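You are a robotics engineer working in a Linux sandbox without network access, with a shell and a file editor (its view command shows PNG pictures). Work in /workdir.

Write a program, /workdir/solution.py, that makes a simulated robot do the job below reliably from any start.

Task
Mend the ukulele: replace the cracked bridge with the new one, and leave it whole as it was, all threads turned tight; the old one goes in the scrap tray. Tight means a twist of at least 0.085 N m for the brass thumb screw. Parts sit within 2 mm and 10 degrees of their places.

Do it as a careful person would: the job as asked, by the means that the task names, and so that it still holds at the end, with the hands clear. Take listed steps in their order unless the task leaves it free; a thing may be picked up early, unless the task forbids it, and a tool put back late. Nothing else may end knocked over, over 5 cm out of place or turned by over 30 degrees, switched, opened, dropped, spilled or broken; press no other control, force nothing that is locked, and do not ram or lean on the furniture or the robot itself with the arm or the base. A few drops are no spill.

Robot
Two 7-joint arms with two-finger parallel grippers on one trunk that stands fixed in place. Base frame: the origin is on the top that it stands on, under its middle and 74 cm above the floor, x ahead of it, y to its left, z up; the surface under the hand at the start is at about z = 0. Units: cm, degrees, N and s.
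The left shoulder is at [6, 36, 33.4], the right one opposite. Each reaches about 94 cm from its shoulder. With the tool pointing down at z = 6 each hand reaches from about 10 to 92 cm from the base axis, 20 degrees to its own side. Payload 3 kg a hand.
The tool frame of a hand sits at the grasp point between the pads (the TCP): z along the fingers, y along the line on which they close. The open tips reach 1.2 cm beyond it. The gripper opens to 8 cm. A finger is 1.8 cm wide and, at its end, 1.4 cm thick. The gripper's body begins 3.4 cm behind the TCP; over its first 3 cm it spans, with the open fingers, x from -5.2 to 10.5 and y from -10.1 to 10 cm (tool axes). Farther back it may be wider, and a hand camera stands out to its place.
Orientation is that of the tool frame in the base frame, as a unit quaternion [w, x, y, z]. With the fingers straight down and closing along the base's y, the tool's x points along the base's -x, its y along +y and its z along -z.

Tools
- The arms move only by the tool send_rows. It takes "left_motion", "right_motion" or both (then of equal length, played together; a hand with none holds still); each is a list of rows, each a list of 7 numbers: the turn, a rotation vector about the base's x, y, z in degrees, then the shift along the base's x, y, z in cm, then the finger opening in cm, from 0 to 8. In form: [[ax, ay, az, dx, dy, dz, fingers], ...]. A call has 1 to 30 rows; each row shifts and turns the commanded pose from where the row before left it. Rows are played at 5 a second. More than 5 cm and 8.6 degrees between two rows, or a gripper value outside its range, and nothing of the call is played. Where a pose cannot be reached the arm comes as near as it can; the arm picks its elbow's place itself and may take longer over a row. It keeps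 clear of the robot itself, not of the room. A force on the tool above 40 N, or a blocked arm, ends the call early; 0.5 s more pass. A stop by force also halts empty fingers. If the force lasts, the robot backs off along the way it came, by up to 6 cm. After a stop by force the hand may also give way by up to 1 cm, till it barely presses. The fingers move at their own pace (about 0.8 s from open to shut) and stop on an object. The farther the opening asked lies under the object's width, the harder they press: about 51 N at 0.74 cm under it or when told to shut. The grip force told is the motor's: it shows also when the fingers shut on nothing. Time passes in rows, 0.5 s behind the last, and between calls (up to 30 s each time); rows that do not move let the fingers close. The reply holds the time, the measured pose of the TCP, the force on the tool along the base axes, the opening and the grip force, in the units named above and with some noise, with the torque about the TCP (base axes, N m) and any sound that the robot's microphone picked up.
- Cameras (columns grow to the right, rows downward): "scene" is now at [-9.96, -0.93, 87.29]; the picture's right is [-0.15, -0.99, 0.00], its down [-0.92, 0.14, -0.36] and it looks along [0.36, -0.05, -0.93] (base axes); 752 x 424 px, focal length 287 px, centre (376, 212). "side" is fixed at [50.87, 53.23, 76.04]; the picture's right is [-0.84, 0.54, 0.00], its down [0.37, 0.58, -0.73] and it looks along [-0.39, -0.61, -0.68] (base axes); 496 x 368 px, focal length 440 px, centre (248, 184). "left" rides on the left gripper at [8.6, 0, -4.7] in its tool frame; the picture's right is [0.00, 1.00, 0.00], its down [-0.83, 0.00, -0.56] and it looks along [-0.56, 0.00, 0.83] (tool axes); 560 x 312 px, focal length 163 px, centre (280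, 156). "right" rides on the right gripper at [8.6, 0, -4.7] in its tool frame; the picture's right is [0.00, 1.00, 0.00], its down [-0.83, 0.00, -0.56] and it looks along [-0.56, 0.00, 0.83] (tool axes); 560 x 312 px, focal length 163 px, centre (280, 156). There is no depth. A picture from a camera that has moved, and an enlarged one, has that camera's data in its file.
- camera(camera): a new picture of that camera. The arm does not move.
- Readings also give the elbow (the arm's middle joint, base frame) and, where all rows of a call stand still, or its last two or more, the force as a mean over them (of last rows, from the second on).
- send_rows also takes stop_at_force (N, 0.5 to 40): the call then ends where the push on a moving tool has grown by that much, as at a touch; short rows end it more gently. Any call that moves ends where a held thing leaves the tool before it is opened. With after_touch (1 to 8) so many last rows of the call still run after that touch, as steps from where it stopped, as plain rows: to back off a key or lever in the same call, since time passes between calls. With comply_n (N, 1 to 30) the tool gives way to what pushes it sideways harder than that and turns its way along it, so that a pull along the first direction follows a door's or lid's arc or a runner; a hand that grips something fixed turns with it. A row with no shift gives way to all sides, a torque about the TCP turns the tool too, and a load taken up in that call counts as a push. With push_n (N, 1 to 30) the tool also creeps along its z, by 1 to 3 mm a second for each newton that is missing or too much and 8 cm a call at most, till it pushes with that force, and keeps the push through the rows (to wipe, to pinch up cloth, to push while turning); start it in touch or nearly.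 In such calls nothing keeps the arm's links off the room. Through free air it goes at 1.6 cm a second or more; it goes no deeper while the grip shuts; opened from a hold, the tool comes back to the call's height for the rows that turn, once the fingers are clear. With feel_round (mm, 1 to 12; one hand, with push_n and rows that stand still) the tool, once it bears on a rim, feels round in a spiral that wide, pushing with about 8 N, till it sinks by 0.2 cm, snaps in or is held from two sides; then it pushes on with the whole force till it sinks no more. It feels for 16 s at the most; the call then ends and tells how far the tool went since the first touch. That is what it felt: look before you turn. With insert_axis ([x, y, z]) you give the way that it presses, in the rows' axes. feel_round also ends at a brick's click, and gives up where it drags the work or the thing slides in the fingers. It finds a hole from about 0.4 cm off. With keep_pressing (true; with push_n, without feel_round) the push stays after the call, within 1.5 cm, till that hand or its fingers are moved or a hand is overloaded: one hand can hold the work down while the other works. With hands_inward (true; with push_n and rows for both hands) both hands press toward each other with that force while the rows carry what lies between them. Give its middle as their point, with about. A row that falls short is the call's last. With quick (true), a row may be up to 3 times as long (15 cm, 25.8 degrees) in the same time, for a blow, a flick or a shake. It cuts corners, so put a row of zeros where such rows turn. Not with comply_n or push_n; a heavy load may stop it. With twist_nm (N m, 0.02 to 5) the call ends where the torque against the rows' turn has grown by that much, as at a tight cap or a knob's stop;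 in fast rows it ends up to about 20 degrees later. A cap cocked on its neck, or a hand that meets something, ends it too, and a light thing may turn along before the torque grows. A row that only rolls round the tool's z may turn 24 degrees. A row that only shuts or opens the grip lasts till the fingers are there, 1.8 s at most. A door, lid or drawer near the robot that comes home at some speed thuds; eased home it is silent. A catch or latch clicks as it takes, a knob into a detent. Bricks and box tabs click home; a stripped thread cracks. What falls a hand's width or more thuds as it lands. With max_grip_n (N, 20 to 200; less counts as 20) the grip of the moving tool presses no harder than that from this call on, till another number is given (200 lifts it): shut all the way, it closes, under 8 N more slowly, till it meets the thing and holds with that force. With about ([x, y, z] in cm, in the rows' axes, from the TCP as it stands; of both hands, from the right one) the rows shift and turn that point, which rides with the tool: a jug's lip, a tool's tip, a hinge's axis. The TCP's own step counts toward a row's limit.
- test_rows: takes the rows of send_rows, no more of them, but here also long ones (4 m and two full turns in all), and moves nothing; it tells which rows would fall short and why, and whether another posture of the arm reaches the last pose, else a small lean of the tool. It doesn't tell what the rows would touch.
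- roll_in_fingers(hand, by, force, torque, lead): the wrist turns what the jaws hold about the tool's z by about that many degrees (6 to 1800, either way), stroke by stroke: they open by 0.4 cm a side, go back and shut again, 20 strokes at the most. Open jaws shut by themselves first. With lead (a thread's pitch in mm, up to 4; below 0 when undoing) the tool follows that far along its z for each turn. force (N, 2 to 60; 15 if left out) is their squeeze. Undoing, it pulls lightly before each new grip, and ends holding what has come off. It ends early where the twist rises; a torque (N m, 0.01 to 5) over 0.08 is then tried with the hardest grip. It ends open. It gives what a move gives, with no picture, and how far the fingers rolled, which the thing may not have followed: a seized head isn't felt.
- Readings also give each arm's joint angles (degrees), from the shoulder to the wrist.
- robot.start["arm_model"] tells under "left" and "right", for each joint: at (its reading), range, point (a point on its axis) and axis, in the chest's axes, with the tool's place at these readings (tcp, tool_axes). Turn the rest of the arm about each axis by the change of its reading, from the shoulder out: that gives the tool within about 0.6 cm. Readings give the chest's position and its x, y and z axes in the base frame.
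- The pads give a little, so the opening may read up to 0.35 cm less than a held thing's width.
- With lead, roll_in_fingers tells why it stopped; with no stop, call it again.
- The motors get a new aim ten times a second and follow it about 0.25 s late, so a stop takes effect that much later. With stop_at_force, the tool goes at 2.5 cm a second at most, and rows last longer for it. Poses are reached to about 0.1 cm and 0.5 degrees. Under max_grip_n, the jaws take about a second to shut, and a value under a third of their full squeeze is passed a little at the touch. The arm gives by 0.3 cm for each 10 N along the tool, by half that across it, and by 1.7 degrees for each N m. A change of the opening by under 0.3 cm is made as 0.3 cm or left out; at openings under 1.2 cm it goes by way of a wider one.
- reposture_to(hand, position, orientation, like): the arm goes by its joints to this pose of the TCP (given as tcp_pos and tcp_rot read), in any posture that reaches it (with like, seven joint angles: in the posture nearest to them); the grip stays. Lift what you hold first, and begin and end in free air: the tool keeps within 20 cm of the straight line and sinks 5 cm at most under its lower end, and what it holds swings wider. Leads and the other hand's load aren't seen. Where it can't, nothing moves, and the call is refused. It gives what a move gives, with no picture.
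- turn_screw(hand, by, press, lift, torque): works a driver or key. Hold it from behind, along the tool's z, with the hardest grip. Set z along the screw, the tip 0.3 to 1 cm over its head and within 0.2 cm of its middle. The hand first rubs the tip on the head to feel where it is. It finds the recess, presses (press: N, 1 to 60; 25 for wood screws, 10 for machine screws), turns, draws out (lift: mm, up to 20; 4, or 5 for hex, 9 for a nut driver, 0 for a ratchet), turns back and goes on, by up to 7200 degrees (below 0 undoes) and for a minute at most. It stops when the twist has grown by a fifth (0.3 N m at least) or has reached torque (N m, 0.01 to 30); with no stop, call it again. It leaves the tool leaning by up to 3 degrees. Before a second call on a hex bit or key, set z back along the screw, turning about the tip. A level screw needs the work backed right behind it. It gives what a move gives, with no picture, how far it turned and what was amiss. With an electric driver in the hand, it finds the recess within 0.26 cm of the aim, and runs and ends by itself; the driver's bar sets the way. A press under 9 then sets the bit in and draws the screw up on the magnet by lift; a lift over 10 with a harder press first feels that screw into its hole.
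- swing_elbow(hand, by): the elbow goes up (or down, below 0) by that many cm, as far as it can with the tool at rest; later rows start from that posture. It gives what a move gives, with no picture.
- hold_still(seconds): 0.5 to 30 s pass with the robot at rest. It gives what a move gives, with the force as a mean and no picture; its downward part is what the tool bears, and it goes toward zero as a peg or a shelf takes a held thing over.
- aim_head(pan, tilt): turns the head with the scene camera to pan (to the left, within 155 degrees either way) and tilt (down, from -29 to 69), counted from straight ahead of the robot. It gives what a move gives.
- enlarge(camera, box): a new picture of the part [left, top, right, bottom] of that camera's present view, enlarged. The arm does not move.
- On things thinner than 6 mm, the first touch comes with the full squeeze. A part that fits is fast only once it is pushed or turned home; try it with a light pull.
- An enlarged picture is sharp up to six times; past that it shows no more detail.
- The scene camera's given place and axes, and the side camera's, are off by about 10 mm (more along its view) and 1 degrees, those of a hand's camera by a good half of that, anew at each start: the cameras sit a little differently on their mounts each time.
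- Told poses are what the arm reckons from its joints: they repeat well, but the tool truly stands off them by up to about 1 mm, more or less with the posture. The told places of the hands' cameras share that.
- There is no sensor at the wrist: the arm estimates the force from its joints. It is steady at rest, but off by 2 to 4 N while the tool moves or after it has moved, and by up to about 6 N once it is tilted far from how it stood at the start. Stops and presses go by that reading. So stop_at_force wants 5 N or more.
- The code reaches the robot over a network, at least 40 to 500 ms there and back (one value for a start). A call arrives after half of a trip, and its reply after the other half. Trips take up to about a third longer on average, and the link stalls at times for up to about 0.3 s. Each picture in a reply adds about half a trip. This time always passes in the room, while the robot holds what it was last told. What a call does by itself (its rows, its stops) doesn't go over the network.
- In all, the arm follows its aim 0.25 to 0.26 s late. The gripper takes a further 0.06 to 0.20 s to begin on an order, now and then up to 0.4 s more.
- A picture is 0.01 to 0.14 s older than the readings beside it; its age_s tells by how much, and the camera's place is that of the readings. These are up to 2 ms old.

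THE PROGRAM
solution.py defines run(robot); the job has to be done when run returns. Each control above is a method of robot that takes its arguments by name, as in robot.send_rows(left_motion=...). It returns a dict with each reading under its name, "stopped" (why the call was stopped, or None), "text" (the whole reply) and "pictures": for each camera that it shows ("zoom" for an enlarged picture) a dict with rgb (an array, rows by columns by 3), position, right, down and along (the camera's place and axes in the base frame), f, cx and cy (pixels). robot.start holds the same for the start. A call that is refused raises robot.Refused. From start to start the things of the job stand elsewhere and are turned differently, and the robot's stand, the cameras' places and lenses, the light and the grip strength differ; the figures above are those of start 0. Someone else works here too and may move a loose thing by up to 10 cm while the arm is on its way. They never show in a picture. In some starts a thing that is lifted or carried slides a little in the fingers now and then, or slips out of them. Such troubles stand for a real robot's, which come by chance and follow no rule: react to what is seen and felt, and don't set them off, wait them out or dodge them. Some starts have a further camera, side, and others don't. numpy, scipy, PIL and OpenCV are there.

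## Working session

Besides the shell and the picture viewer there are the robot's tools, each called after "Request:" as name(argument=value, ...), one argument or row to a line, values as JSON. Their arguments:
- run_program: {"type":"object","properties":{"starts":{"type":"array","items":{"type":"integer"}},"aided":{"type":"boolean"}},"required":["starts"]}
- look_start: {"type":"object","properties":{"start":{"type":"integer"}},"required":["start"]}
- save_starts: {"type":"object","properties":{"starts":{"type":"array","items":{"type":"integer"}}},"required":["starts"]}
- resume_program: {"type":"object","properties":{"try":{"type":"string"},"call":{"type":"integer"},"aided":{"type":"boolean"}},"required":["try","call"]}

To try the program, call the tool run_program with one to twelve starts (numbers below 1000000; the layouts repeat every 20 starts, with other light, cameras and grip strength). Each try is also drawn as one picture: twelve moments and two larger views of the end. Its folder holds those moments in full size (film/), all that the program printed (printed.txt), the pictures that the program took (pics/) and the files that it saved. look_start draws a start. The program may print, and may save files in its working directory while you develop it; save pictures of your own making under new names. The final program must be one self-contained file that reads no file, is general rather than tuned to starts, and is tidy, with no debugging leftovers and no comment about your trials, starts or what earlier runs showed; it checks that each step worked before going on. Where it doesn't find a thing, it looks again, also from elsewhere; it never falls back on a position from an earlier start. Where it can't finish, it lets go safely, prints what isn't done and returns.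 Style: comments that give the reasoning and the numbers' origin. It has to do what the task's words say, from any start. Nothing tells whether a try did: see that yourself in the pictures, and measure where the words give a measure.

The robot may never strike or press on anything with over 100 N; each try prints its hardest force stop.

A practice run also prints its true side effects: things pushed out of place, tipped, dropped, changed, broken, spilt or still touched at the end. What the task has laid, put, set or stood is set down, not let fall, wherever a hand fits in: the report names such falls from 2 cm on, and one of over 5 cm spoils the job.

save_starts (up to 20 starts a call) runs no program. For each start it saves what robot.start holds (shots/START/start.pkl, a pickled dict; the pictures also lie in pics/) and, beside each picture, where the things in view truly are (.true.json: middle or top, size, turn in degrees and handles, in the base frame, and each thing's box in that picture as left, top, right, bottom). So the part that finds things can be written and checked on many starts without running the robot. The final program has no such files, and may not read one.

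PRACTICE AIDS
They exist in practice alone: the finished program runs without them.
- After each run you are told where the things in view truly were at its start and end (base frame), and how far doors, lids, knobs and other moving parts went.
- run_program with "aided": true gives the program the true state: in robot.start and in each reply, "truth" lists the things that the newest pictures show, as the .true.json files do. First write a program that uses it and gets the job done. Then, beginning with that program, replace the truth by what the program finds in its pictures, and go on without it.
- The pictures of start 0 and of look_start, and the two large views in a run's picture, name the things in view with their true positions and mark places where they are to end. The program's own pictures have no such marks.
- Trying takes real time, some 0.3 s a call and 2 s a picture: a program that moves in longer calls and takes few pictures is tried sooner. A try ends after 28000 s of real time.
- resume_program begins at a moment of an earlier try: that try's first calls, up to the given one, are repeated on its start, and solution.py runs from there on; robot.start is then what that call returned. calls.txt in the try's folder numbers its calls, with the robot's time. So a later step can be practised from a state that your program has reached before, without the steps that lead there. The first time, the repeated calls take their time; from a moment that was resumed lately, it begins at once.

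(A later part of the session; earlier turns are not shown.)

```bash
cd /workdir; cat src/d_bench.py
```

```text
# ------------------------------------------------------------------------------------------ parts

Grip = namedtuple("Grip", "pose opening width")       # the tool in the part's frame

# The fingertips reach 1.2 cm past the TCP; these heights keep them 2 to 3 mm over what is below.
SCREW_GRIP_Z, STRAP_GRIP_Z, SADDLE_GRIP_Z = 1.42, 1.5, 1.85
SCREW_GRIPS = [Grip(Pose(SCREW_GRIP_Z * Z, down(yaw)), 3.0, 1.4) for yaw in (75, 90, 60, 105, 45, 120, 0, -60, -120)]
PLATE_GRIPS = [Grip(Pose((STRAP_GRIP_Z + abs(lean) / 80) * Z, down(yaw, lean)), 4.2, 2.2)
               for lean in (0, 15, -15) for yaw in (0, 180)]
# The saddle is taken by its faces if there is room for the hand, else by its ends.
BRIDGE_GRIPS = [Grip(Pose((SADDLE_GRIP_Z + abs(lean) / 100) * Z, down(yaw + half, lean)), width + 2, width)
                for lean in (0, 20, -12) for yaw, width in ((0, 0.5), (90, 3.6)) for half in (0, 180)]


# Colour tests. They get a colour divided by the bench's, which takes out light and colour cast.
def is_pale_wood(c):
    return c[1] > 1.1 and 0.7 < c[2] / c[0] < 1.25


def is_dark(c):
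    return c[1] < 0.7


def is_red(c):
    return c[0] > 1.35 * c[1] and c[2] > c[1]


def is_white(c):
    return c[2] > 1.4 and c[2] > 1.15 * c[0]


class Part:
    """Something to handle: pose is where it was last seen, held where it sits in the tool frame."""

    def __init__(self, name, shape, colour, patch, grips=(), force=30, foot=0.0):
        self.name, self.shape, self.grips, self.force = name, shape, grips, force
        self.colour, self.patch = colour, patch[:, :3]      # a colour test and where it applies
        self.foot = foot                                    # its origin's height when it lies on the bench
        self.pose = self.held = self.grip = None


CARRY_Z = 11.5          # whatever hangs from the fingers passes 1 cm over the plate's strap
# Least support of a match. Other things reach 0.3; merely confirming a known place takes less.
SEEN, CONFIRMED = 0.5, 0.38


class Bench:
    """Knows where things are, finds them again and takes the hands to them."""

    def __init__(self, robot):
        self.robot = robot
        readings = dict(robot.start)
        self.left, self.right = Arm(robot, "left", readings), Arm(robot, "right", readings)
        self.arm = None                 # the one that is out; the other stays parked
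        self.head_error = np.zeros(6)
        self.ukulele, self.leaflets = None, []
        self.plate = Part("cover plate", PLATE, is_white, ring(6.1, 0), PLATE_GRIPS, 40, PLATE_DEPTH)
        self.new = Part("new bridge", BRIDGE, is_pale_wood, ring(1.3, 0.4), BRIDGE_GRIPS)
        self.old = Part("cracked bridge", BRIDGE, is_dark, ring(1.3, 0.4), BRIDGE_GRIPS)
        self.stand = Part("screw stand", STAND, is_pale_wood, ring(1, STAND_Z))
        self.tray = Part("scrap tray", TRAY, is_red, frame(3.4, 4.4, 1.5, 1))
        self.screws = {side: Part("thumb screw", HEAD, None, ring(0.3, 1), SCREW_GRIPS) for side in (1, -1)}

    @property
    def load(self):
        return self.arm and self.arm.load

    # ---- head camera

    def overviews(self):
        """Pictures of the bench with both arms away: straight on, then from other head angles."""
        self.use(None)
        for pan, tilt in ((0, 65), (20, 60), (-20, 69)):
            self.robot.aim_head(pan=pan, tilt=tilt)
            self.robot.hold_still(seconds=0.5)
            wide = View(self.robot.camera(camera="scene")["pictures"]["scene"], self.head_error)
            rows, columns = wide.rgb.shape[:2]
            yield wide, self.head_view([columns // 4, rows // 4, 3 * columns // 4, 3 * rows // 4])

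    def head_view(self, box):
        return View(self.robot.enlarge(camera="scene", box=box)["pictures"]["zoom"], self.head_error)

    @staticmethod
    def tint(view, points):
        """The colour at these points over that of the bench, which fills most of the near field."""
        return view.colour(points) / view.colour(grid(np.arange(8, 40, 1.5), np.arange(-24, 30, 1.5), 0))

    def find_ukulele(self):
        """The plate's holes give the ukulele's place and axis, the dark fretboard its direction."""
        for _, view in self.overviews():
            for rim in view.sweep(DISC, level(view.lift(view.centre, PLATE_Z)), 40, 0.3, yaws(0, 1))[:4]:
                match = view.best(PLATE, rim, 0.45, 0.15, yaws(90, 3), LEVEL)
                if match.support > SEEN:
                    middle = view.lift(view.project(match.pose.p), PLATE_Z)
                    neck = line((1, -12, 0.4), (1, -30, 0.4), 0.3)[:, :3]
                    self.ukulele = min((level(middle, match.pose.yaw + half) for half in (0, 180)),
                                       key=lambda pose: view.colour(pose.apply(neck))[1])
                    self.plate.pose = self.ukulele
                    return view, match.pose
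        raise Failed("the ukulele is not in sight")

    def find_leaflets(self, wide):
        """Leaflets stand beyond the ukulele: white from end to end, with bare bench in front."""
        self.leaflets = []
        pages = [line((0.5, y - 4, 1.4), (0.5, y + 4, 1.4), 0.5)[:, :3] for y in (-16, 0, 16)]
        front = line((-1.5, -20, 0), (-1.5, 20, 0), 1)[:, :3]
        for guess in wide.sweep(LEAFLET, level(at(self.ukulele.p + (15, 15, 0), 0)), 45, 0.7, yaws(24, 2))[:60]:
            if guess.p[0] < self.ukulele.p[0] or any(gap(guess.p, other.p) < 25 for other in self.leaflets):
                continue
            pose, support, *_ = wide.fit(LEAFLET, guess, LYING, 1.0)
            if (support > SEEN and all(is_white(self.tint(wide, pose.apply(page))) for page in pages)
                    and not is_white(self.tint(wide, pose.apply(front)))):
                self.leaflets.append(pose)

    def spot(self, part, wide, view):
        """Pick likely places by outline and colour, then enlarge each to make sure."""
        tried = []
        start = level(at(self.ukulele.p, part.foot))
        rough, turns = (DISC, yaws(0, 1)) if part is self.plate else (part.shape, yaws(90, 36 / part.shape.radius))
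        for guess in (view.redness() if part is self.tray else view).sweep(rough, start, 40, 0.3, turns)[:400]:
            if (any(gap(guess.p, p) < 1.5 for p in tried)
                    or not part.colour(self.tint(view, guess.apply(part.patch)))):
                continue
            near = self.head_view(zoom_box(wide, guess.p, part.shape.radius + 2))
            seen = self.see(part.shape, guess, 1.0, 90, view=near)
            if seen:
                return seen
            tried.append(guess.p)
            if len(tried) == 4:
                break
        return None

    def survey(self, *parts):
        """Find these parts and the leaflets with the head camera; gives its wide view."""
        missing = list(parts)
        for wide, view in self.overviews():
            self.find_leaflets(wide)
            for part in list(missing):
                pose = self.spot(part, wide, view)
                if pose:    # every part looks the same after half a turn
                    part.pose = level(pose.p, nearest(pose.yaw, (part.pose or pose).yaw, 180))
                    missing.remove(part)
            if not missing:
                return wide
        raise Failed(f"the {missing[0].name} is not in sight")

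    # ---- hand cameras

    def see(self, shape, guess, radius=0.6, swing=0, freedom=LYING, view=None):
        """Measure a shape within radius and swing degrees of a guess; None if it is not there."""
        view = view or self.arm.look(guess.p, shape.radius + radius)
        view = view.redness() if shape is TRAY else view
        step = np.clip(radius / 7, 0.06, 0.4 if shape is TRAY else 0.2)
        match = view.best(shape, guess, radius, step, yaws(swing, min(10, 80 * step / shape.radius)), freedom)
        return match.pose if match.support > (SEEN if radius > 2 or swing > 45 else CONFIRMED) else None

    def calibrate(self, arm):
        """Find how the camera really sits on the hand: one plate must explain four pictures.

        Both yaw and place differ between them; with the yaw alone, a turn of the camera about the
        tool could not be told from a turn of the plate.
        """
        self.use(arm)
        shots = []
        for aside, z, swing in ((0, 21, 0), (-5, 14, 70), (0, 12, 0), (5, 14, -70)):
            point = at(self.ukulele.p + aside * Y, z)
            self.approach([Pose(point, down(arm.middle_yaw(point) + k * swing)) for k in (1, 0.7, 0.4)], 0)
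            view = arm.look(self.ukulele.p, PLATE.radius + (1 if shots else 4))
            match = max((view.best(PLATE, self.ukulele.moved(dz * Z), 4, 0.2, yaws(2, 2), FREE)
                         for dz in (-1.4, -0.7, 0, 0.7, 1.4)), key=lambda m: m.support)
            if match.support < SEEN:
                raise Failed(f"the {arm.name} hand's camera does not see the cover plate")
            self.ukulele = level(at(match.pose.p, PLATE_Z), match.pose.yaw)
            shots.append((view.picture, match))

        def misses(v):
            plate = level(at(v[6:], PLATE_Z), v[8])
            return np.concatenate([((View(picture, v[:6]).project(plate.apply(m.points)) - m.pixels)
                                    * m.normals).sum(axis=1) for picture, m in shots])

        v = least_squares(misses, np.r_[np.zeros(6), self.ukulele.p[:2], self.ukulele.yaw],
                          loss="soft_l1", f_scale=0.4).x
        arm.camera_error = v[:6]
        self.plate.pose = self.ukulele = level(at(v[6:], PLATE_Z), v[8])

    # ---- getting about

    def use(self, arm):
        """Park the arm that is out and bring out this one (or none)."""
        if self.arm is not arm:
            if self.load:
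                raise Failed(f"the {self.load.name} is still in the hand")
            if self.arm:
                self.withdraw()
                self.arm.take_posture(PARKED)
            self.arm = arm
            if arm:
                arm.take_posture(READY)

    def withdraw(self):
        """Go up to READY, which also undoes the drift of the elbow."""
        ready = self.arm.pose_of(READY)
        self.arm.move(*self.route(ready.at_height(36)) or [self.arm.pose.at_height(36)])
        self.arm.take_posture(READY)

    def obstacles(self, but=None):
        things = ukulele_prisms(self.ukulele) + [Tent(pose) for pose in self.leaflets]
        if self.tray.pose:
            things += tray_prisms(self.tray.pose)
        for part, hx, hy, rounding, top in (
                (self.stand, 1.6, 3.5, 0, STAND_Z), (self.plate, 0, 0, 6.8, 0), (self.plate, 3.4, 1.1, 0, 1.4),
                (self.new, 0, 0, 2, 1.6), (self.old, 0, 0, 2, 1.6), *((s, 0, 0, 0.7, 1) for s in self.screws.values())):
            if part.pose and part is not but and part is not self.load:
                things.append(Prism(level(part.pose.p, part.pose.yaw), hx, hy, rounding, part.pose.p[2] + top))
        return things

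    def route(self, hover, *then):
        """Poses up, across and down to hover that are clear and in reach, as is what comes then.

        Low ways come first, so that nothing has far to fall; a bow leads round the mast.
        """
        arm, things = self.arm, self.obstacles()
        for z, bow in ((CARRY_Z, 0), (CARRY_Z, 7), (20, 0), (20, 7), (36, 0)):
            start, end = (pose.at_height(max(z, pose.p[2])) for pose in (arm.pose, hover))
            yaw, *tilt = (arm.angles(start) + arm.angles(end)) / 2
            way = [start, Pose((start.p + end.p) / 2 + bow * X, turn(tilt) * down(yaw)), end, hover]
            aloft = [pose for pose in arm.way(way, 2.0) if pose.p[2] > CARRY_Z - 0.5]
            if clearance(np.vstack([hand_points(arm, pose, arm.opening) for pose in aloft]), things) < 0:
                continue
            if arm.load and clearance(np.vstack([(pose * arm.load.held).apply(arm.load.shape.edges[:, :3])
                                                 for pose in aloft]), things + TRUNK) < 0:
                continue
            trouble = arm.shortfall(*way, *then)
            if not trouble:
                return way
            if "no clear posture" in trouble:
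                break
        return None

    def approach(self, goals, back, part=None, openings=None, needed=True):
        """Go to back cm above the first goal that has room and is in reach; tells which it is."""
        arm, things = self.arm, self.obstacles(but=part)
        openings = openings or [arm.opening] * len(goals)
        for fresh in (False, True):
            if fresh:
                self.withdraw()
            roomy = (i for i, goal in enumerate(goals) if self.has_room(goal, openings[i], things))
            for _, i in zip(range(80), roomy):
                way = self.route(goals[i].moved(back * Z), goals[i])
                if way:
                    arm.opening = openings[i]
                    arm.move(*way)
                    return i
        if needed:
            raise Failed(f"the {arm.name} hand cannot get to {np.round(goals[0].p)}")
        return None

    def has_room(self, goal, opening, things):
        """The fingers are placed by sight and may come close; the rest of the hand keeps 3.5 mm."""
        points = hand_points(self.arm, goal, opening)
        near = np.linalg.norm(points - goal.p, axis=1) < 4.5
        if gap(goal.p, self.ukulele.p) < 3:
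            points[near, 2] += DECK_Z - SEAT_Z      # the well is hollow
        return (self.arm.strain(goal) < 150
                and clearance(points[~near], things) > 0.35 and clearance(points[near], things) > 0.05)

    # ---- picking up and setting down

    def pick(self, part, arms):
        """Grip a loose part. It is measured anew at each stage, as it may have been moved."""
        for _ in range(6):
            grip = self.hover_over(part, arms)
            arm = self.arm
            for back, doubt in ((1.5, 1.5), (0, 0.4)):
                seen = self.see(part.shape, part.pose, doubt, 10) or self.see(part.shape, part.pose, 4, 90)
                there = seen and gap(seen.p, part.pose.p) < doubt and abs((part.pose.inv() * seen).yaw) < 12
                part.pose = seen or part.pose
                goal = part.pose * grip.pose
                if not (there and self.has_room(goal, grip.opening, self.obstacles(but=part))):
                    break
                if arm.feel(goal.moved(back * Z), step=0.45, force=8) > 0.25:
                    break
            else:
                arm.shut(part.force)
                if -0.3 < arm.width - grip.width < 0.15:
                    part.grip, part.held, arm.load = grip, arm.pose.inv() * part.pose, part
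                    return
                arm.open(grip.opening)
            arm.move(arm.pose.moved(3 * Z))
            if not seen:
                self.survey(part)
        raise Failed(f"the {part.name} could not be picked up")

    def hover_over(self, part, arms):
        for arm in arms:
            self.use(arm)
            # The grip of last time first. Else, of each pair, the one with the wrist nearer mid-range.
            grips = [grip for _, grip in sorted(enumerate(part.grips), key=lambda g: (
                g[1] is not part.grip, g[0] // 2, arm.strain(part.pose * g[1].pose)))]
            i = self.approach([part.pose * grip.pose for grip in grips], 5, part,
                              [grip.opening for grip in grips], needed=False)
            if i is not None:
                return grips[i]
        raise Failed(f"no hand can get at the {part.name}")

    def measure_load(self, shape, view=None):
        """See how the part sits in the fingers; it may have slid or swung between the pads."""
        arm, part = self.arm, self.arm.load
        guess = arm.pose * part.held
        view = view or arm.look(guess.p, shape.radius + 0.6)
        x, y, z = arm.pose.R.as_matrix().T
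        match = view.best(shape, guess, 1.0, 0.07, [a * y for a in range(-24, 25, 4)], FREE, plane=(x, z))
        unmoved = view.fit(shape, guess, LYING, 0.15)
        if unmoved.support > max(CONFIRMED, match.support - 0.04):
            part.held = arm.pose.inv() * unmoved.pose
        elif match.support > CONFIRMED:
            # One picture tells depth to 2 mm only. So long as the pinched point is seen along the
            # same ray as before, its depth is left as the grip gave it.
            pinched = arm.pose.apply(0.7 * Z)
            shift = (match.pose * guess.inv()).apply(pinched) - pinched
            ray = (pinched - view.eye) / np.linalg.norm(pinched - view.eye)
            depth = ray * (shift @ ray)
            stayed = np.linalg.norm(shift - depth) < 0.1 and np.linalg.norm(depth) < 0.25
            part.held = arm.pose.inv() * match.pose.moved(-depth * stayed)
        return view

    def set_down(self, place):
        """Lower the load onto a place until it touches; tells how far above the place it stays."""
        arm = self.arm
        goal = place * arm.load.held.inv()
        return arm.feel(goal.moved(-0.25 * Z), step=0.1) - 0.25

    def line_up(self, place, height):
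        """Hold the load straight over its place. Coming down in steps works off the joints' slack."""
        goal = place * self.arm.load.held.inv()
        for extra in (0.36, 0.24, 0.12, 0):
            self.arm.feel(goal.moved((height + extra) * Z), step=0.5, force=10)
            if extra < 0.3 and gap(self.arm.pose.p, goal.p) < 0.025:
                break

    def let_go(self, back=5.0):
        arm, part = self.arm, self.arm.load
        part.pose = arm.pose * part.held
        arm.open(part.grip.width + 0.8)
        arm.move(arm.pose.moved(back * Z), step=1.5)
```

```bash
cd /workdir; cat src/e_job.py
```

```text
# ---------------------------------------------------------------------------------------- the job

THREAD = 0.52           # a screw stands this far above its seat when it is off its thread
LEAD = 0.08 / 360       # cm per degree
TIGHT = 0.085           # N m
HARDEST = 200           # as a limit on the grip, this lifts the limit
ROLL = 23.9             # a row that only rolls may turn 24 degrees
STROKE_OPENING = 2.0    # frees the 1.4 cm head, and the fingers still pass the fretboard's end
# Where to try next if a part lands on the rim of its seat; the seats have about 0.6 mm of play.
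NUDGES = [np.array([x, y, 0]) for x, y in ((0, 0), (0, 0), (0.07, 0), (-0.07, 0), (0, 0.07), (0, -0.07))]


class Job(Bench):
    rests = ()          # where the cover plate can be laid down

    def steps(self):
        return [("park the arms", self.clear_the_view),
                ("find the ukulele and its parts", self.prepare),
                ("undo the tail screw", lambda: self.undo_screw(1)),
                ("put the tail screw in the stand", lambda: self.stow_screw(1)),
                ("undo the neck screw", lambda: self.undo_screw(-1)),
                ("put the neck screw in the stand", lambda: self.stow_screw(-1)),
                ("take off the cover plate", self.take_off_plate),
                ("put the cracked bridge in the scrap tray", self.scrap_old_bridge),
                ("seat the new bridge", self.seat_new_bridge),
                ("put the cover plate on", self.put_on_plate),
                # Both screws are started before either is tight, so that the plate can still settle.
                ("start the neck screw", lambda: self.start_screw(-1)),
                ("start the tail screw", lambda: self.start_screw(1)),
                ("tighten the tail screw", lambda: self.tighten(1)),
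                ("tighten the neck screw", lambda: self.tighten(-1))]

    def attempt(self, name, step):
        """Every step begins by looking at how things stand, so one that goes wrong is simply redone."""
        for _ in range(3):
            try:
                step()
                return True
            except (Failed, Dropped, self.robot.Refused) as trouble:
                print(f"Could not {name}: {trouble!r}")
        return False

    def clear_the_view(self):
        for arm in (self.left, self.right):
            arm.opening = 3.0
            # The hands begin over the leaflets and near the wall; reposturing swings wide and may sink.
            arm.move(arm.pose.at_height(max(38, arm.pose.p[2])), Pose(np.array([36, 26 * arm.side, 48]), down(0)))
        for arm in (self.left, self.right):
            arm.take_posture(PARKED)

    def prepare(self):
        view, seen = self.find_ukulele()
        self.calibrate(self.left)
        self.head_error = np.r_[(self.ukulele.p - seen.p) @ view.axes, 0, 0, 0]
        self.survey(self.stand, self.tray, self.new)
        self.calibrate(self.right)

    # ---- screws

    def ear(self, side):
        return self.ukulele * level((0, side * EAR, 0), 90 - 90 * side)

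    def screw_tool(self, side, z, swing=0.0):
        """The hand on a screw; at no swing its fingers close across the ukulele."""
        return Pose(at(self.screws[side].pose.p, z), down(self.ukulele.yaw + 90 + swing))

    def screw_height(self, side):
        """Measure a screw in its ear; tells how far its head is above the plate."""
        screw = self.screws[side]
        self.arm.move(self.arm.pose.at_height(10), self.screw_tool(side, 10, -70))
        seen = self.see(HEAD, screw.pose, 0.8, freedom=LEVEL)
        if not seen or gap(seen.p, self.ear(side).p) > 0.8:
            raise Failed("a thumb screw is not in its ear")
        screw.pose = level(seen.p)
        return seen.p[2] - PLATE_Z

    def go_to_screw(self, side):
        self.use(self.right)
        self.approach([self.screw_tool(side, 10, -70)], 0, openings=[STROKE_OPENING])

    def spin(self, side, height, degrees, rows=6, force=25):
        """Turn a screw in strokes of so many rows, anticlockwise if degrees is above 0.

        Long strokes swing the fingers over the fretboard (6.65 high), so they grip higher up.
        """
        arm, roll = self.arm, np.sign(degrees) * ROLL
        stroke = ([[0] * 7] + [[0, 0, roll, 0, 0, 0, 0]] * rows
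                  + [[0] * 6 + [STROKE_OPENING]] + [[0, 0, -roll, 0, 0, 0, STROKE_OPENING]] * rows)
        for done in np.arange(0, degrees, 2 * rows * roll):
            z = PLATE_Z + np.clip(height + done * LEAD, 0, THREAD) + SCREW_GRIP_Z
            start = self.screw_tool(side, max(z, 7.98) if rows > 4 else z, -rows * roll / 2)
            if done == 0:
                arm.move(start.moved(1.2 * Z))
                if arm.feel(start, step=0.3, force=8) > 0.3:
                    raise Failed("the fingers do not get down round a thumb screw")
            elif abs(arm.pose.p[2] - start.p[2]) > 0.08:
                arm.move(start)
            if arm.send(2 * stroke, max_grip_n=force):
                raise Failed("the hand met something while turning a thumb screw")

    def undo_screw(self, side):
        self.screws[side].pose = level(self.ear(side).p)
        self.go_to_screw(side)
        height = self.screw_height(side)
        self.spin(side, height, 180, rows=4, force=HARDEST)
        self.spin(side, height + 0.04, max(0, THREAD - 0.04 - height) / LEAD + 360)
        if self.screw_height(side) < THREAD - 0.1:
            raise Failed("a thumb screw does not come undone")

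    def stow_screw(self, side):
        screw = self.screws[side]
        if not self.load:
            self.pick(screw, [self.right])
            self.lift_out(1.0)
        self.over_hole(self.stand_hole(side), 5)
        self.stand.pose = self.see(STAND, self.stand.pose, 1.4, 3) or self.stand.pose
        self.insert_screw(HOLE, self.stand_hole(side), 0)
        self.let_go()
        seen = self.see(HEAD, level(at(screw.pose.p, STAND_Z)))
        if not seen:
            raise Failed("a thumb screw does not stand in the stand")
        screw.pose = level(seen.p)

    def lift_out(self, height):
        """Draw the load out of its seat, gently, so that it cannot take the ukulele along."""
        if self.arm.feel(self.arm.pose.moved(height * Z), step=0.25, force=10) < -0.4:
            raise Failed(f"the {self.arm.load.name} does not come out")

    def stand_hole(self, side):
        """The first screw goes into the far hole, so that the second is not carried past it."""
        holes = sorted((self.stand.pose.apply((0, y, STAND_Z)) for y in (STAND_HOLE, -STAND_HOLE)),
                       key=lambda hole: gap(hole, self.ukulele.p))
        return level(holes[side > 0])

    def over_hole(self, hole, height):
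        self.approach([Pose(hole.p + SCREW_GRIP_Z * Z, down(yaw)) for yaw in (90, 75, 105, 60, 120, 45)], height)

    def insert_screw(self, shape, hole, proud):
        """Put the held screw into a hole, until its head is proud cm above it."""
        arm, screw = self.arm, self.arm.load
        for nudge in NUDGES:
            arm.move(Pose(hole.p + (SHANK + 0.8 + SCREW_GRIP_Z) * Z, arm.pose.R), step=1.0)
            self.measure_load(SCREW)
            hole = self.see(shape, hole, 0.5)
            if not hole:
                raise Failed("the hole for a thumb screw is not in sight")
            place = level(hole.p + nudge + proud * Z, (arm.pose * screw.held).yaw)
            self.line_up(place, SHANK - proud + 0.2)
            left = self.set_down(place)
            if left < 0.2:
                return
            # On the rim, the touch tells how far the tip really is from the hand.
            if abs(left + proud - SHANK) < 0.4:
                screw.held = screw.held.moved((left + proud - SHANK + 0.08) * Z)
        raise Failed("a thumb screw does not go into its hole")

    def start_screw(self, side):
        screw = self.screws[side]
        if not self.load:
            self.pick(screw, [self.right])
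            self.lift_out(1.4)
        self.over_hole(self.ear(side), 2.5)
        self.insert_screw(EAR_HOLE, self.ear(side), THREAD)
        screw.pose = level((self.arm.pose * screw.held).p)
        self.arm.send([[0, 0, -ROLL, 0, 0, 0, 0]] * 3)
        self.arm.open(STROKE_OPENING)
        self.spin(side, self.screw_height(side), -1400)
        if self.screw_height(side) > THREAD - 0.15:
            raise Failed("a thumb screw does not take its thread")

    def tighten(self, side):
        """Run the screw down, then turn it with the hardest grip: that slips at about 0.2 N m,
        which is well over what is asked and does the thread no harm.
        """
        self.go_to_screw(side)
        height = self.screw_height(side)
        self.spin(side, height, -max(height, 0.01) / LEAD)
        self.spin(side, 0, -380, rows=4, force=HARDEST)
        tight = any(self.bears_twist(side, swing) for swing in (15, 5, -5))
        if self.screw_height(side) > 0.1 or not tight:
            raise Failed("a thumb screw does not get tight")

    def bears_twist(self, side, swing):
        """Whether the twist passes TIGHT before the screw turns; 0.04 N m more for the reading's noise."""
        arm = self.arm
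        start = self.screw_tool(side, PLATE_Z + SCREW_GRIP_Z, swing)
        arm.move(start)
        arm.shut(HARDEST)
        stopped = arm.send([[0, 0, -4, 0, 0, 0, 0]] * 4, twist_nm=TIGHT + 0.04)
        turned = np.degrees((arm.pose.R * start.R.inv()).magnitude())
        arm.open(STROKE_OPENING)
        return bool(stopped) and turned < 4

    # ---- cover plate

    def resting_places(self):
        """Where the plate can lie: clear of all known things, and on bare bench near the screw stand.

        Other things show as edges of over 25 % contrast. A hard shadow does too, so a few cm of
        such edge only count against a place.
        """
        wide = self.survey(self.new, self.tray)
        view = self.head_view(zoom_box(wide, self.stand.pose.p, 28))
        bench = at(self.stand.pose.p, 0) + grid(*[np.arange(-32, 32, 0.25)] * 2, 0).reshape(256, 256, 3)
        a, b, total = np.moveaxis(sample(view.edges(1.0), view.project(bench)), -1, 0)
        edges = (np.hypot(a, b) > 0.93 * total) | ~view.shows(bench)
        footprint = cv2.getStructuringElement(cv2.MORPH_ELLIPSE, (61, 61))
        clutter = cv2.filter2D(edges / 8, -1, footprint)[::4, ::4]          # in cm: an edge is two cells wide
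        spots = sorted(zip(bench[::4, ::4][clutter < 8], clutter[clutter < 8]),
                       key=lambda spot: gap(spot[0], self.stand.pose.p) + 2 * spot[1])
        things = self.obstacles(but=self.plate) + TRUNK + [Prism(self.new.pose, 0, 0, 4.5, 2)]
        rim = np.vstack(PLATE_RIM + [ring(3, 0, n=8)])[:, :3] - PLATE_DEPTH * Z
        places = [level(at(spot, PLATE_DEPTH), self.ukulele.yaw + yaw)
                  for spot, _ in spots[:200] for yaw in (-120, -90, -60)]
        places = [place for place in places if all(thing.distance(place.apply(rim)).min() > 0.8 for thing in things)]
        if not places:
            raise Failed("there is no room to lay the cover plate down")
        return places

    def take_off_plate(self):
        plate = self.plate
        if not self.load:
            self.rests = self.resting_places()
            self.pick(plate, [self.right])
            self.lift_out(1.2)
        place = self.rests[self.approach([place * plate.held.inv() for place in self.rests], 2.5)]
        self.measure_load(PLATE)
        self.set_down(place)
        self.let_go()
        seen = self.see(PLATE, place, 1.5, 10)
        if not seen:
            raise Failed("the cover plate does not lie on the bench")
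        plate.pose = seen

    def measure_well(self, tool):
        """Measure the open ukulele from above, with the hand turned as it will work there."""
        self.approach([tool], 0)
        seen = self.see(WELL, self.ukulele, 0.8, 3) or self.see(WELL, self.ukulele, 4, 10)
        if not seen:
            raise Failed("the ukulele's well is not in sight")
        self.ukulele = seen

    def put_on_plate(self):
        plate = self.plate
        if not self.load:
            self.pick(plate, [self.right, self.left])
        arm = self.arm
        places = [self.ukulele * level((0, 0, 0), half) for half in (0, 180)]
        place = places[self.approach([place * plate.held.inv() for place in places], 1.6, self.new)]
        for nudge in NUDGES:
            self.measure_load(PLATE)
            self.line_up(place.moved(nudge), 0.8)
            if self.set_down(place.moved(nudge)) < 0.15:
                break
            arm.move(arm.pose.moved(Z), step=1.0)
        self.let_go()
        seen = self.see(PLATE, self.ukulele, 0.6, 3, FREE)
        if not seen or seen.tilt > 1.5 or seen.p[2] > PLATE_Z + 0.12:
            raise Failed("the cover plate does not sit in the well")
        plate.pose = self.ukulele = level(at(seen.p, PLATE_Z), seen.yaw)

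    # ---- bridges

    def seat(self):
        return self.ukulele.at_height(SEAT_Z)

    def tray_goals(self):
        """Tool poses that stand the held bridge in the tray, the easiest first.

        The tray lies between the ukulele's neck and the other arm's column, so the hand may have
        to lean. By test_rows, the flange stays 16 cm from that column's axis, the body's ends 11
        and the camera 12; the wrist stays 6 cm ahead of the mast, which the forearm has to pass.
        """
        arm, held, tray = self.arm, self.old.held, self.tray.pose
        column = (self.right if arm is self.left else self.left).shoulder
        middle, goals = arm.middle_yaw(tray.p), []
        hand = np.vstack([-12 * Z, grid((-2, 2), (-10, 10), -6), (10.5, 0, -7)])
        for tilt in [0 * Z] + [axis for angle in (7, 14, 19, 24, 30) for axis in ring(angle, 0, n=28)[:, :3]]:
            for swing in range(-130, 131, 10):
                rotation = turn(tilt) * down(middle + swing)
                slant = np.sin(np.radians(Pose(held.p, rotation * held.R).tilt))
                for spot in tray.apply(grid((-1, 0, 0.6, 1.2), (-2.1, 0, 2.1), TRAY_FLOOR_Z + 2 * slant)):
                    goal = Pose(spot - rotation.apply(held.p), rotation)
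                    spare = np.linalg.norm((goal.apply(hand) - column)[:, :2], axis=1) - (16, 11, 11, 11, 11, 12)
                    cramped = max(0, 1.5 - min(*spare, goal.apply(-21 * Z)[0] - 5))
                    goals.append((np.linalg.norm(tilt) + 25 * cramped + abs(swing) / 8 + gap(spot, tray.p), goal))
        return [goal for _, goal in sorted(goals, key=lambda g: g[0])]

    def scrap_old_bridge(self):
        old = self.old
        if not old.pose:
            self.use(self.left)
            self.measure_well(Pose(at(self.ukulele.p, 14), down(self.ukulele.yaw + 180)))
            old.pose = self.seat()
        if not self.load:
            self.pick(old, [self.left])
            self.lift_out(0.8)
        arm = self.arm
        for _ in range(4):
            goals = self.tray_goals()
            goal = goals[self.approach(goals, 10)]
            seen = self.see(TRAY, self.tray.pose, 1.5, 6) or self.see(TRAY, self.tray.pose, 12, 90)
            if not seen:
                raise Failed("the scrap tray is not in sight")
            before, self.tray.pose = self.tray.pose, seen
            if gap(before.p, seen.p) < 0.25:
                break
        arm.feel(goal.moved(1.2 * Z), step=0.5, force=9)
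        left = arm.feel(goal.moved(-0.4 * Z))
        if left > 1.4:
            raise Failed("the hand does not get down into the scrap tray")
        self.let_go(10)
        old.pose = self.see(BRIDGE, level(at(old.pose.p, TRAY_FLOOR_Z), old.pose.yaw), 2, 30) or old.pose

    def seat_new_bridge(self):
        new = self.new
        if not self.load:
            self.pick(new, [self.right, self.left])
        arm = self.arm
        half = min((level(0 * Z, yaw) for yaw in (0, 180)), key=lambda h: arm.strain(self.seat() * h * new.held.inv()))
        self.measure_well((self.seat() * half * new.held.inv()).moved(7 * Z))
        place = self.seat() * half
        for nudge in NUDGES:
            arm.move((place * new.held.inv()).moved(1.2 * Z), step=1.5)
            self.measure_load(BRIDGE)
            self.line_up(place.moved(nudge), 0.5)
            home = self.set_down(place.moved(nudge)) < 0.12
            if home:
                break
        self.let_go(7)
        view = arm.look(self.ukulele.p, WELL.radius + 0.6)
        self.ukulele = self.see(WELL, self.ukulele, 0.6, 2, view=view) or self.ukulele
        seen = self.see(BRIDGE, self.seat(), 0.6, 10)
        new.pose = seen or new.pose
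        if not (seen and home and gap(seen.p, self.ukulele.p) < 0.15 and abs((self.ukulele.inv() * seen).yaw) < 6):
            raise Failed("the new bridge does not sit in its ring")


def run(robot):
    job = Job(robot)
    steps = job.steps()
    for number, (name, step) in enumerate(steps):
        if not job.attempt(name, step):
            print("Not done:", "; ".join(name for name, _ in steps[number:]))
            return
    job.use(None)
```

```bash
cd /workdir; cat dev/hooks.py dev/build.sh dev/resume.sh dev/lg.sh dev/sum.sh dev/ed.py; ls runs | tail -15
```

```text
# ======== development hooks (never in the final file)
import pickle as _pk, time as _time
np.set_printoptions(precision=2,suppress=True,linewidth=250)
_S=dict(n=0,truth=[],t=0,calls=0)
def _log(*a): print(f"{_S['t']:.0f}#{_S['calls']}",*a,file=open('log.txt','a'))
def _ps(p): return f"{p.p} y{p.yaw:.1f} t{p.tilt:.1f}"
def _name(shape): return [k for k,v in globals().items() if v is shape][0]
class _Robot:
    def __init__(s,r): s._r=r;s.start=r.start;s.Refused=r.Refused
    def __getattr__(s,k):
        def f(**a):
            try: r=getattr(s._r,k)(**a)
            except s.Refused as e: _log('  ! REFUSED',k,e);raise
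            _S['calls']+=1;_S['t']=r.get('time',_S['t'])
            if r.get('pictures'): _S['truth']=r.get('truth') or []
            ex=[l for l in r['text'].split('\n') if 'sound' in l.lower() or 'stopped' in l or 'short' in l]
            if k=='test_rows' and 'every row' not in r['text']: _log('   short:',r['text'][22:150])
            elif ex:
                h='left' if 'left_motion' in a or a.get('hand')=='left' else 'right'
                _log('  !',k,[e[:110] for e in ex],r.get(h+'_tcp_pos'),r.get(h+'_contact_force'),r.get(h+'_grip_width'))
            return r
        return f
_best=View.best
def _best2(v,shape,guess,radius,step,twists,freedom,*a,**k):
    m=_best(v,shape,guess,radius,step,twists,freedom,*a,**k);_S['n']+=1;tag=f"m{_S['n']:03d}_{_name(shape)}"
    key={'PLATE':'cover','BRIDGE':'bridge','HEAD':'thumb','SCREW':'thumb','TRAY':'tray'}.get(_name(shape),'???')
    T=[(t['centre'],t.get('yaw'),t.get('tilt')) for t in _S['truth'] if key in t['name'] and 'centre' in t and gap(t['centre'],guess.p)<3]
    _log('   ',tag,'r',radius,'free' if freedom[3] else 'lev' if freedom[2] else 'ly',m and f"{_ps(m.pose)} s{m.support:.2f}",*T)
    if not hasattr(v,'_file'):
        v._file=tag;cv2.imwrite(tag+'.png',v.rgb[...,::-1])
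    _pk.dump(dict(file=v._file,picture={k:x for k,x in v.picture.items() if k!='rgb'},eye=v.eye,axes=v.axes,tool=v.tool and (v.tool.p,v.tool.R.as_quat()),opening=v.opening,shape=_name(shape),guess=(guess.p,guess.R.as_quat()),args=(radius,step,twists,freedom,*a),kw=k,pose=m and (m.pose.p,m.pose.R.as_quat()),support=m and m.support,truth=_S['truth']),open(tag+'.pkl','wb'))
    return m
View.best=_best2
def _wrap(cls,name,fmt=None):
    f=getattr(cls,name)
    def g(s,*a,**k):
        if fmt is None: _log('==',name,*[getattr(x,'name',x) for x in a if isinstance(x,(int,Part,Arm))],f'cpu{_time.process_time():.0f}')
        r=f(s,*a,**k)
        if fmt: _log('  ',name,fmt(s,a,r))
        return r
    setattr(cls,name,g)
for _n in 'survey pick'.split(): _wrap(Job,_n)
_wrap(Job,'calibrate',lambda s,a,r:(a[0].camera_error,_ps(s.ukulele)))
_wrap(Job,'find_leaflets',lambda s,a,r:([_ps(p*level((9.65,0,0))) for p in s.leaflets],[(t['centre'][:2],t['yaw']) for t in _S['truth'] if 'leaflet' in t['name']]))
_wrap(Job,'approach',lambda s,a,r:(r,s.arm.name,s.arm.pose.p,s.arm.angles(s.arm.pose).round(0),np.round(s.arm.readings[s.arm.name+'_joint angles']).astype(int).tolist()))
_wrap(Job,'set_down',lambda s,a,r:(round(r,2),_ps(s.arm.pose*s.arm.load.held)))
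_wrap(Job,'line_up',lambda s,a,r:((s.arm.pose*s.arm.load.held).p-a[0].p))
_wrap(Job,'measure_load',lambda s,a,r:(s.arm.load.held.p,(s.arm.load.held.R*s.arm.load.grip.pose.R).as_rotvec(degrees=True)))
_wrap(Job,'screw_height',lambda s,a,r:round(r,3))
_wrap(Job,'resting_places',lambda s,a,r:(len(r),[_ps(p) for p in r[:3]]))
_wrap(Arm,'shut',lambda s,a,r:(s.pose.p,s.width,s.readings[s.name+'_gripper_force']))
_ov=Job.overviews
def _ov2(s):
    for w,v in _ov(s):
        _S['n']+=1;_pk.dump(dict(wide=w.picture,view=v.picture,error=s.head_error,truth=_S['truth']),open(f"o{_S['n']:03d}.pkl",'wb'));yield w,v
Job.overviews=_ov2
import base64 as _b64, zlib as _zl
_RESUME=None
def _state(j):
    pk=lambda p:p and (p.p,p.R.as_quat())
    parts=[j.plate,j.new,j.old,j.stand,j.tray,j.screws[1],j.screws[-1]]
    return dict(parts=[pk(p.pose) for p in parts],uke=pk(j.ukulele),leaf=[pk(p) for p in j.leaflets],head=j.head_error,err=[j.left.camera_error,j.right.camera_error],arm=j.arm and j.arm.name,
      first=[pk(j.left.first_pose),pk(j.right.first_pose)],model=j.robot.start['arm_model'],rd={k:v for k,v in j.left.readings.items() if k not in('pictures','truth','text','arm_model')},
      pics={h:dict({k:v for k,v in j.robot.start['pictures'][h].items()},rgb=np.zeros((312,560,3),np.uint8)) for h in('left','right')})
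_att=Job.attempt
def _att2(j,name,step):
    global _RESUME
    if _RESUME:
        st=_pk.loads(_zl.decompress(_b64.b64decode(_RESUME)))
        if st['name']!=name: return True
        _RESUME=None;up=lambda x:x and Pose(np.array(x[0]),Rotation.from_quat(x[1]))
        for p,x in zip([j.plate,j.new,j.old,j.stand,j.tray,j.screws[1],j.screws[-1]],st['parts']): p.pose=up(x)
        j.ukulele=up(st['uke']);j.leaflets=[up(x) for x in st['leaf']];j.head_error=st['head'];j.arm=st['arm'] and getattr(j,st['arm'])
        for a,e,f in zip((j.left,j.right),st['err'],st['first']): a.camera_error=e;a.first_pose=up(f)
        _S['calls']=st['calls']
    _log('#### STEP',name)
    open(f"state{_S['calls']}.txt",'wb').write(_b64.b64encode(_zl.compress(_pk.dumps(dict(_state(j),name=name,calls=_S['calls'])))))
    def step2():
        try: step()
        except Exception as e:
            import traceback
            _log('XXXX',repr(e),[f.name for f in traceback.extract_tb(e.__traceback__) if f.name not in('g','f','step2','<lambda>')]);raise
    return _att(j,name,step2)
Job.attempt=_att2
_wrap(Job,'bears_twist',lambda s,a,r:r)
_run=run
def run(robot):
    r=_Robot(robot)
    if _RESUME:
        st=_pk.loads(_zl.decompress(_b64.b64decode(_RESUME)));r.start={**st['rd'],**robot.start,'pictures':st['pics'],'arm_model':st['model']}
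    _run(r)
#!/bin/bash
# build.sh [final]: concatenates src/ into solution.py (with the logging hooks unless "final")
cd /workdir; cat src/[a-y]_*.py > solution.py
[ "$1" = final ] || cat dev/hooks.py $1 >> solution.py
python3 -c "import solution"; rm -rf __pycache__; wc -l solution.py; date
#!/bin/bash
# resume.sh RUNDIR CALL [extra.py]: dev build that restores the program's state saved at that call
cd /workdir; dev/build.sh $3; echo "_RESUME='$(cat runs/$1/state$2.txt)'" >> solution.py
#!/bin/bash
# lg.sh RUN FROMPATTERN [lines]: a run's log, shortened
sed -n "/$2/,\$p" /workdir/runs/$1/log.txt | sed -E 's/np.float64//g; s/array//g; s/the force on the tool changed by as much as was asked[^]]*/touch/; s/stopped in //; s/ +/ /g; s/the arm would //; s/reaches the last pose from here//' | head -${3:-60} | cut -c1-170
#!/bin/bash
date; for r in /workdir/runs/$1*; do echo "${r##*/} $(grep STEP $r/log.txt | tail -1) picks $(grep -c '== pick' $r/log.txt) surveys $(grep -c '== survey' $r/log.txt) setdowns $(grep -c set_down $r/log.txt) short $(grep -c short: $r/log.txt)"; grep -E "XXXX|passed its limit|[sS]ound" $r/log.txt | cut -c1-200 | head -5; done
import glob
def rep(a,b,count=1):
    hits=[f for f in glob.glob('/workdir/src/*.py')+['/workdir/dev/hooks.py'] if a in open(f).read()]
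    assert len(hits)==1,(hits,a[:80])
    s=open(hits[0]).read();assert count==0 or s.count(a)==count,(s.count(a),a[:80])
    open(hits[0],'w').write(s.replace(a,b))
def between(a,b,new):
    hits=[f for f in glob.glob('/workdir/src/*.py') if a in open(f).read()]
    assert len(hits)==1,(hits,a[:80])
    s=open(hits[0]).read();assert s.count(a)==1,a;i=s.index(a);j=s.index(b,i+len(a)) if b else len(s)
    open(hits[0],'w').write(s[:i]+new+s[j:])
017_start31
017_start34
017_start36
018_start40
018_start41
018_start42
018_start44
018_start45
018_start46
018_start47
018_start49
018_start50
018_start52
018_start53
018_start54
```

```bash
cd /workdir; for s in 47 49; do echo "--- $s"; grep -A9 "resting_places" runs/018_start$s/log.txt | head -1 | cut -c1-250; grep -B4 "STEP put the cracked" runs/018_start$s/log.txt | cut -c1-200;  dev/lg.sh 018_start$s "STEP put the cover plate on" 22; done; ls runs/018_start47 | grep -v "^m" | head -40
```

```text
--- 47
369#146    resting_places (182, ['[ 6.05 16.44  0.8 ] y-120.4 t0.0', '[ 6.05 16.44  0.8 ] y-60.4 t0.0', '[ 6.05 17.44  0.8 ] y-120.4 t0.0'])
424#158    measure_load (array([ 0.01, -0.02,  1.47]), array([-0.23, -0.23,  0.24]))
432#159   ! send_rows ['stopped in row 28 (right hand): the force on the tool changed by as much as was asked; the commanded pose now '] [6.11, 16.56, 2.28] [-1.7, 0.3, -0.9] 2.12
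432#159    set_down (np.float64(0.01), '[ 6.12 16.54  0.81] y-120.7 t0.1')
435#162     m069_PLATE r 1.5 ly [ 6.13 16.49  0.8 ] y-120.8 t0.0 s0.98 ([6.1, 16.5, 1.1], 150.0, 0)
435#162 #### STEP put the cracked bridge in the scrap tray
536#220 #### STEP put the cover plate on
536#220 == pick cover plate cpu97
541#222 approach (0, 'right', ([ 6.06, 16.55, 7.21]), ([59., 0., 0., 0.]), [80, 24, 9, 132, -7, 25, 36])
541#223 m083_PLATE r 1.5 ly [ 2.77 20.67 0.8 ] y-120.6 t0.0 s0.18
541#224 m084_PLATE r 4 ly [ 2.77 20.67 0.8 ] y-120.5 t0.0 s0.17
548#225 == survey cover plate cpu102
559#233 find_leaflets (['[ 47.86 -10.79 0. ] y11.4 t0.0'], [])
559#234 m086_PLATE r 1.0 ly [ 47.57 -27.26 0.8 ] y25.2 t0.0 s0.10
559#235 m087_PLATE r 1.0 ly [ 57.46 -15.55 0.8 ] y49.9 t0.0 s0.14
559#236 m088_PLATE r 1.0 ly [65.44 1.19 0.8 ] y47.6 t0.0 s0.10
559#237 m089_PLATE r 1.0 ly [52.42 4.29 0.8 ] y68.0 t0.0 s0.11
569#241 find_leaflets (['[ 47.82 -10.69 0. ] y11.4 t0.0'], [])
569#242 m091_PLATE r 1.0 ly [ 56.91 -15.95 0.8 ] y-78.2 t0.0 s0.14
569#243 m092_PLATE r 1.0 ly [64.56 0.5 0.8 ] y64.9 t0.0 s0.10
569#244 m093_PLATE r 1.0 ly [ 47.25 -27.07 0.8 ] y61.7 t0.0 s0.12
569#245 m094_PLATE r 1.0 ly [52.27 4.7 0.8 ] y-40.9 t0.0 s0.09
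579#249 find_leaflets (['[ 47.85 -10.85 0. ] y11.4 t0.0'], [])
579#250 m096_PLATE r 1.0 ly [ -2.67 -36.15 0.8 ] y7.4 t0.0 s0.08
579#251 m097_PLATE r 1.0 ly [ -0.95 -35.66 0.8 ] y-27.5 t0.0 s0.07
579#252 m098_PLATE r 1.0 ly [ -2.73 -34.59 0.8 ] y-45.0 t0.0 s0.09
579#253 m099_PLATE r 1.0 ly [ 47.76 -26.82 0.8 ] y56.5 t0.0 s0.12
579#253 XXXX Failed('the cover plate is not in sight') ['put_on_plate', 'pick', 'survey']
--- 49
422#143    resting_places (213, ['[11.04 16.42  0.8 ] y-120.1 t0.0', '[11.04 16.42  0.8 ] y-60.1 t0.0', '[11.04 15.42  0.8 ] y-120.1 t0.0'])
485#155    measure_load (array([-0.1 , -0.03,  1.59]), array([ 0.11, -0.23,  0.22]))
493#156   ! send_rows ['stopped in row 28 (right hand): the force on the tool changed by as much as was asked; the commanded pose now '] [11.01, 16.52, 2.4] [1.1, 0.4, 0.0] 2.15
493#156    set_down (np.float64(0.01), '[11.08 16.59  0.81] y-120.2 t0.1')
496#159     m069_PLATE r 1.5 ly [11.03 16.51  0.8 ] y-120.2 t0.0 s0.98 ([11.0, 16.5, 1.1], 150.0, 0)
496#159 #### STEP put the cracked bridge in the scrap tray
600#207 #### STEP put the cover plate on
600#207 == pick cover plate cpu96
607#209 approach (0, 'right', ([11.01, 16.56, 7.24]), ([60., 0., 0., -0.]), [68, 24, 16, 131, -14, 26, 35])
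607#210 m081_PLATE r 1.5 ly [11.61 16.93 0.8 ] y-118.3 t0.0 s0.16
607#211 m082_PLATE r 4 ly [11.38 18.24 0.8 ] y-118.5 t0.0 s0.16
615#212 == survey cover plate cpu101
628#220 find_leaflets (['[54.9 0.11 0. ] y7.1 t0.0', '[60.72 45.92 0. ] y-16.8 t0.0'], [])
628#221 m084_PLATE r 1.0 ly [ 4.9 21.77 0.8 ] y61.6 t0.0 s0.93 ([4.9, 21.7, 1.1], 152.0, 0)
637#223 short: short: row 16, 17, 18, 19 (row 16: meet the robot's body; short by 1.4 cm and 0.0 degrees; no clear posture reache
637#224 short: short: row 25, 26, 27, 28, 29 (row 25: meet the other arm; short by 1.3 cm and 5.0 degrees; no clear posture reach
637#225 short: short: row 15, 16, 17, 18, 19 (row 15: meet the other arm; short by 3.5 cm and 1.0 degrees; no clear posture reach
637#226 short: short: row 22, 23 (row 22: meet the other arm; short by 3.6 cm and 0.0 degrees; no clear posture reaches the last 
637#227 short: short: row 17, 18, 19 (row 17: meet the robot's body; short by 2.0 cm and 0.0 degrees; no clear posture reaches th
637#228 short: short: row 20, 21, 22, 23 (row 20: meet the other arm; short by 1.1 cm and 4.0 degrees; no clear posture reaches t
644#232 short: short: row 16, 17, 18, 19 (row 16: meet the robot's body; short by 1.3 cm and 0.0 degrees; no clear posture reache
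644#233 short: short: row 25, 27, 28, 29 (row 25: meet the other arm; short by 1.3 cm and 5.0 degrees; no clear posture reaches t
644#234 short: short: row 15, 17, 18, 19 (row 15: meet the other arm; short by 3.5 cm and 1.0 degrees; no clear posture reaches t
644#235 short: short: row 22, 23 (row 22: meet the other arm; short by 4.0 cm and 0.0 degrees; no clear posture reaches the last 
644#236 short: short: row 17, 18, 19 (row 17: meet the robot's body; short by 1.9 cm and 0.0 degrees; no clear posture reaches th
644#237 short: short: row 20, 21, 22, 23 (row 20: meet the other arm; short by 1.1 cm and 4.0 degrees; no clear posture reaches t
644#237 approach (None, 'right', ([31.94, -2.78, 44.18]), ([52., 0., 0., -0.]), [50, -25, 2, 128, 1, 77, -1])
660#243 short: hort: row 9, 10, 11, 12, 13, 14, 15, 16, 17 (row 9: joint 2, 4 at its end (1 is at the shoulder); short by 1.4 cm and 2.0 degree
calls.txt
film
film.png
log.txt
o001.pkl
o023.pkl
o063.pkl
o085.pkl
o090.pkl
o095.pkl
o102.pkl
o107.pkl
o112.pkl
o119.pkl
o124.pkl
o129.pkl
pics
printed.txt
solution.py
state0.txt
state113.txt
state135.txt
state162.txt
state189.txt
state220.txt
state4.txt
state45.txt
state68.txt
state90.txt
```

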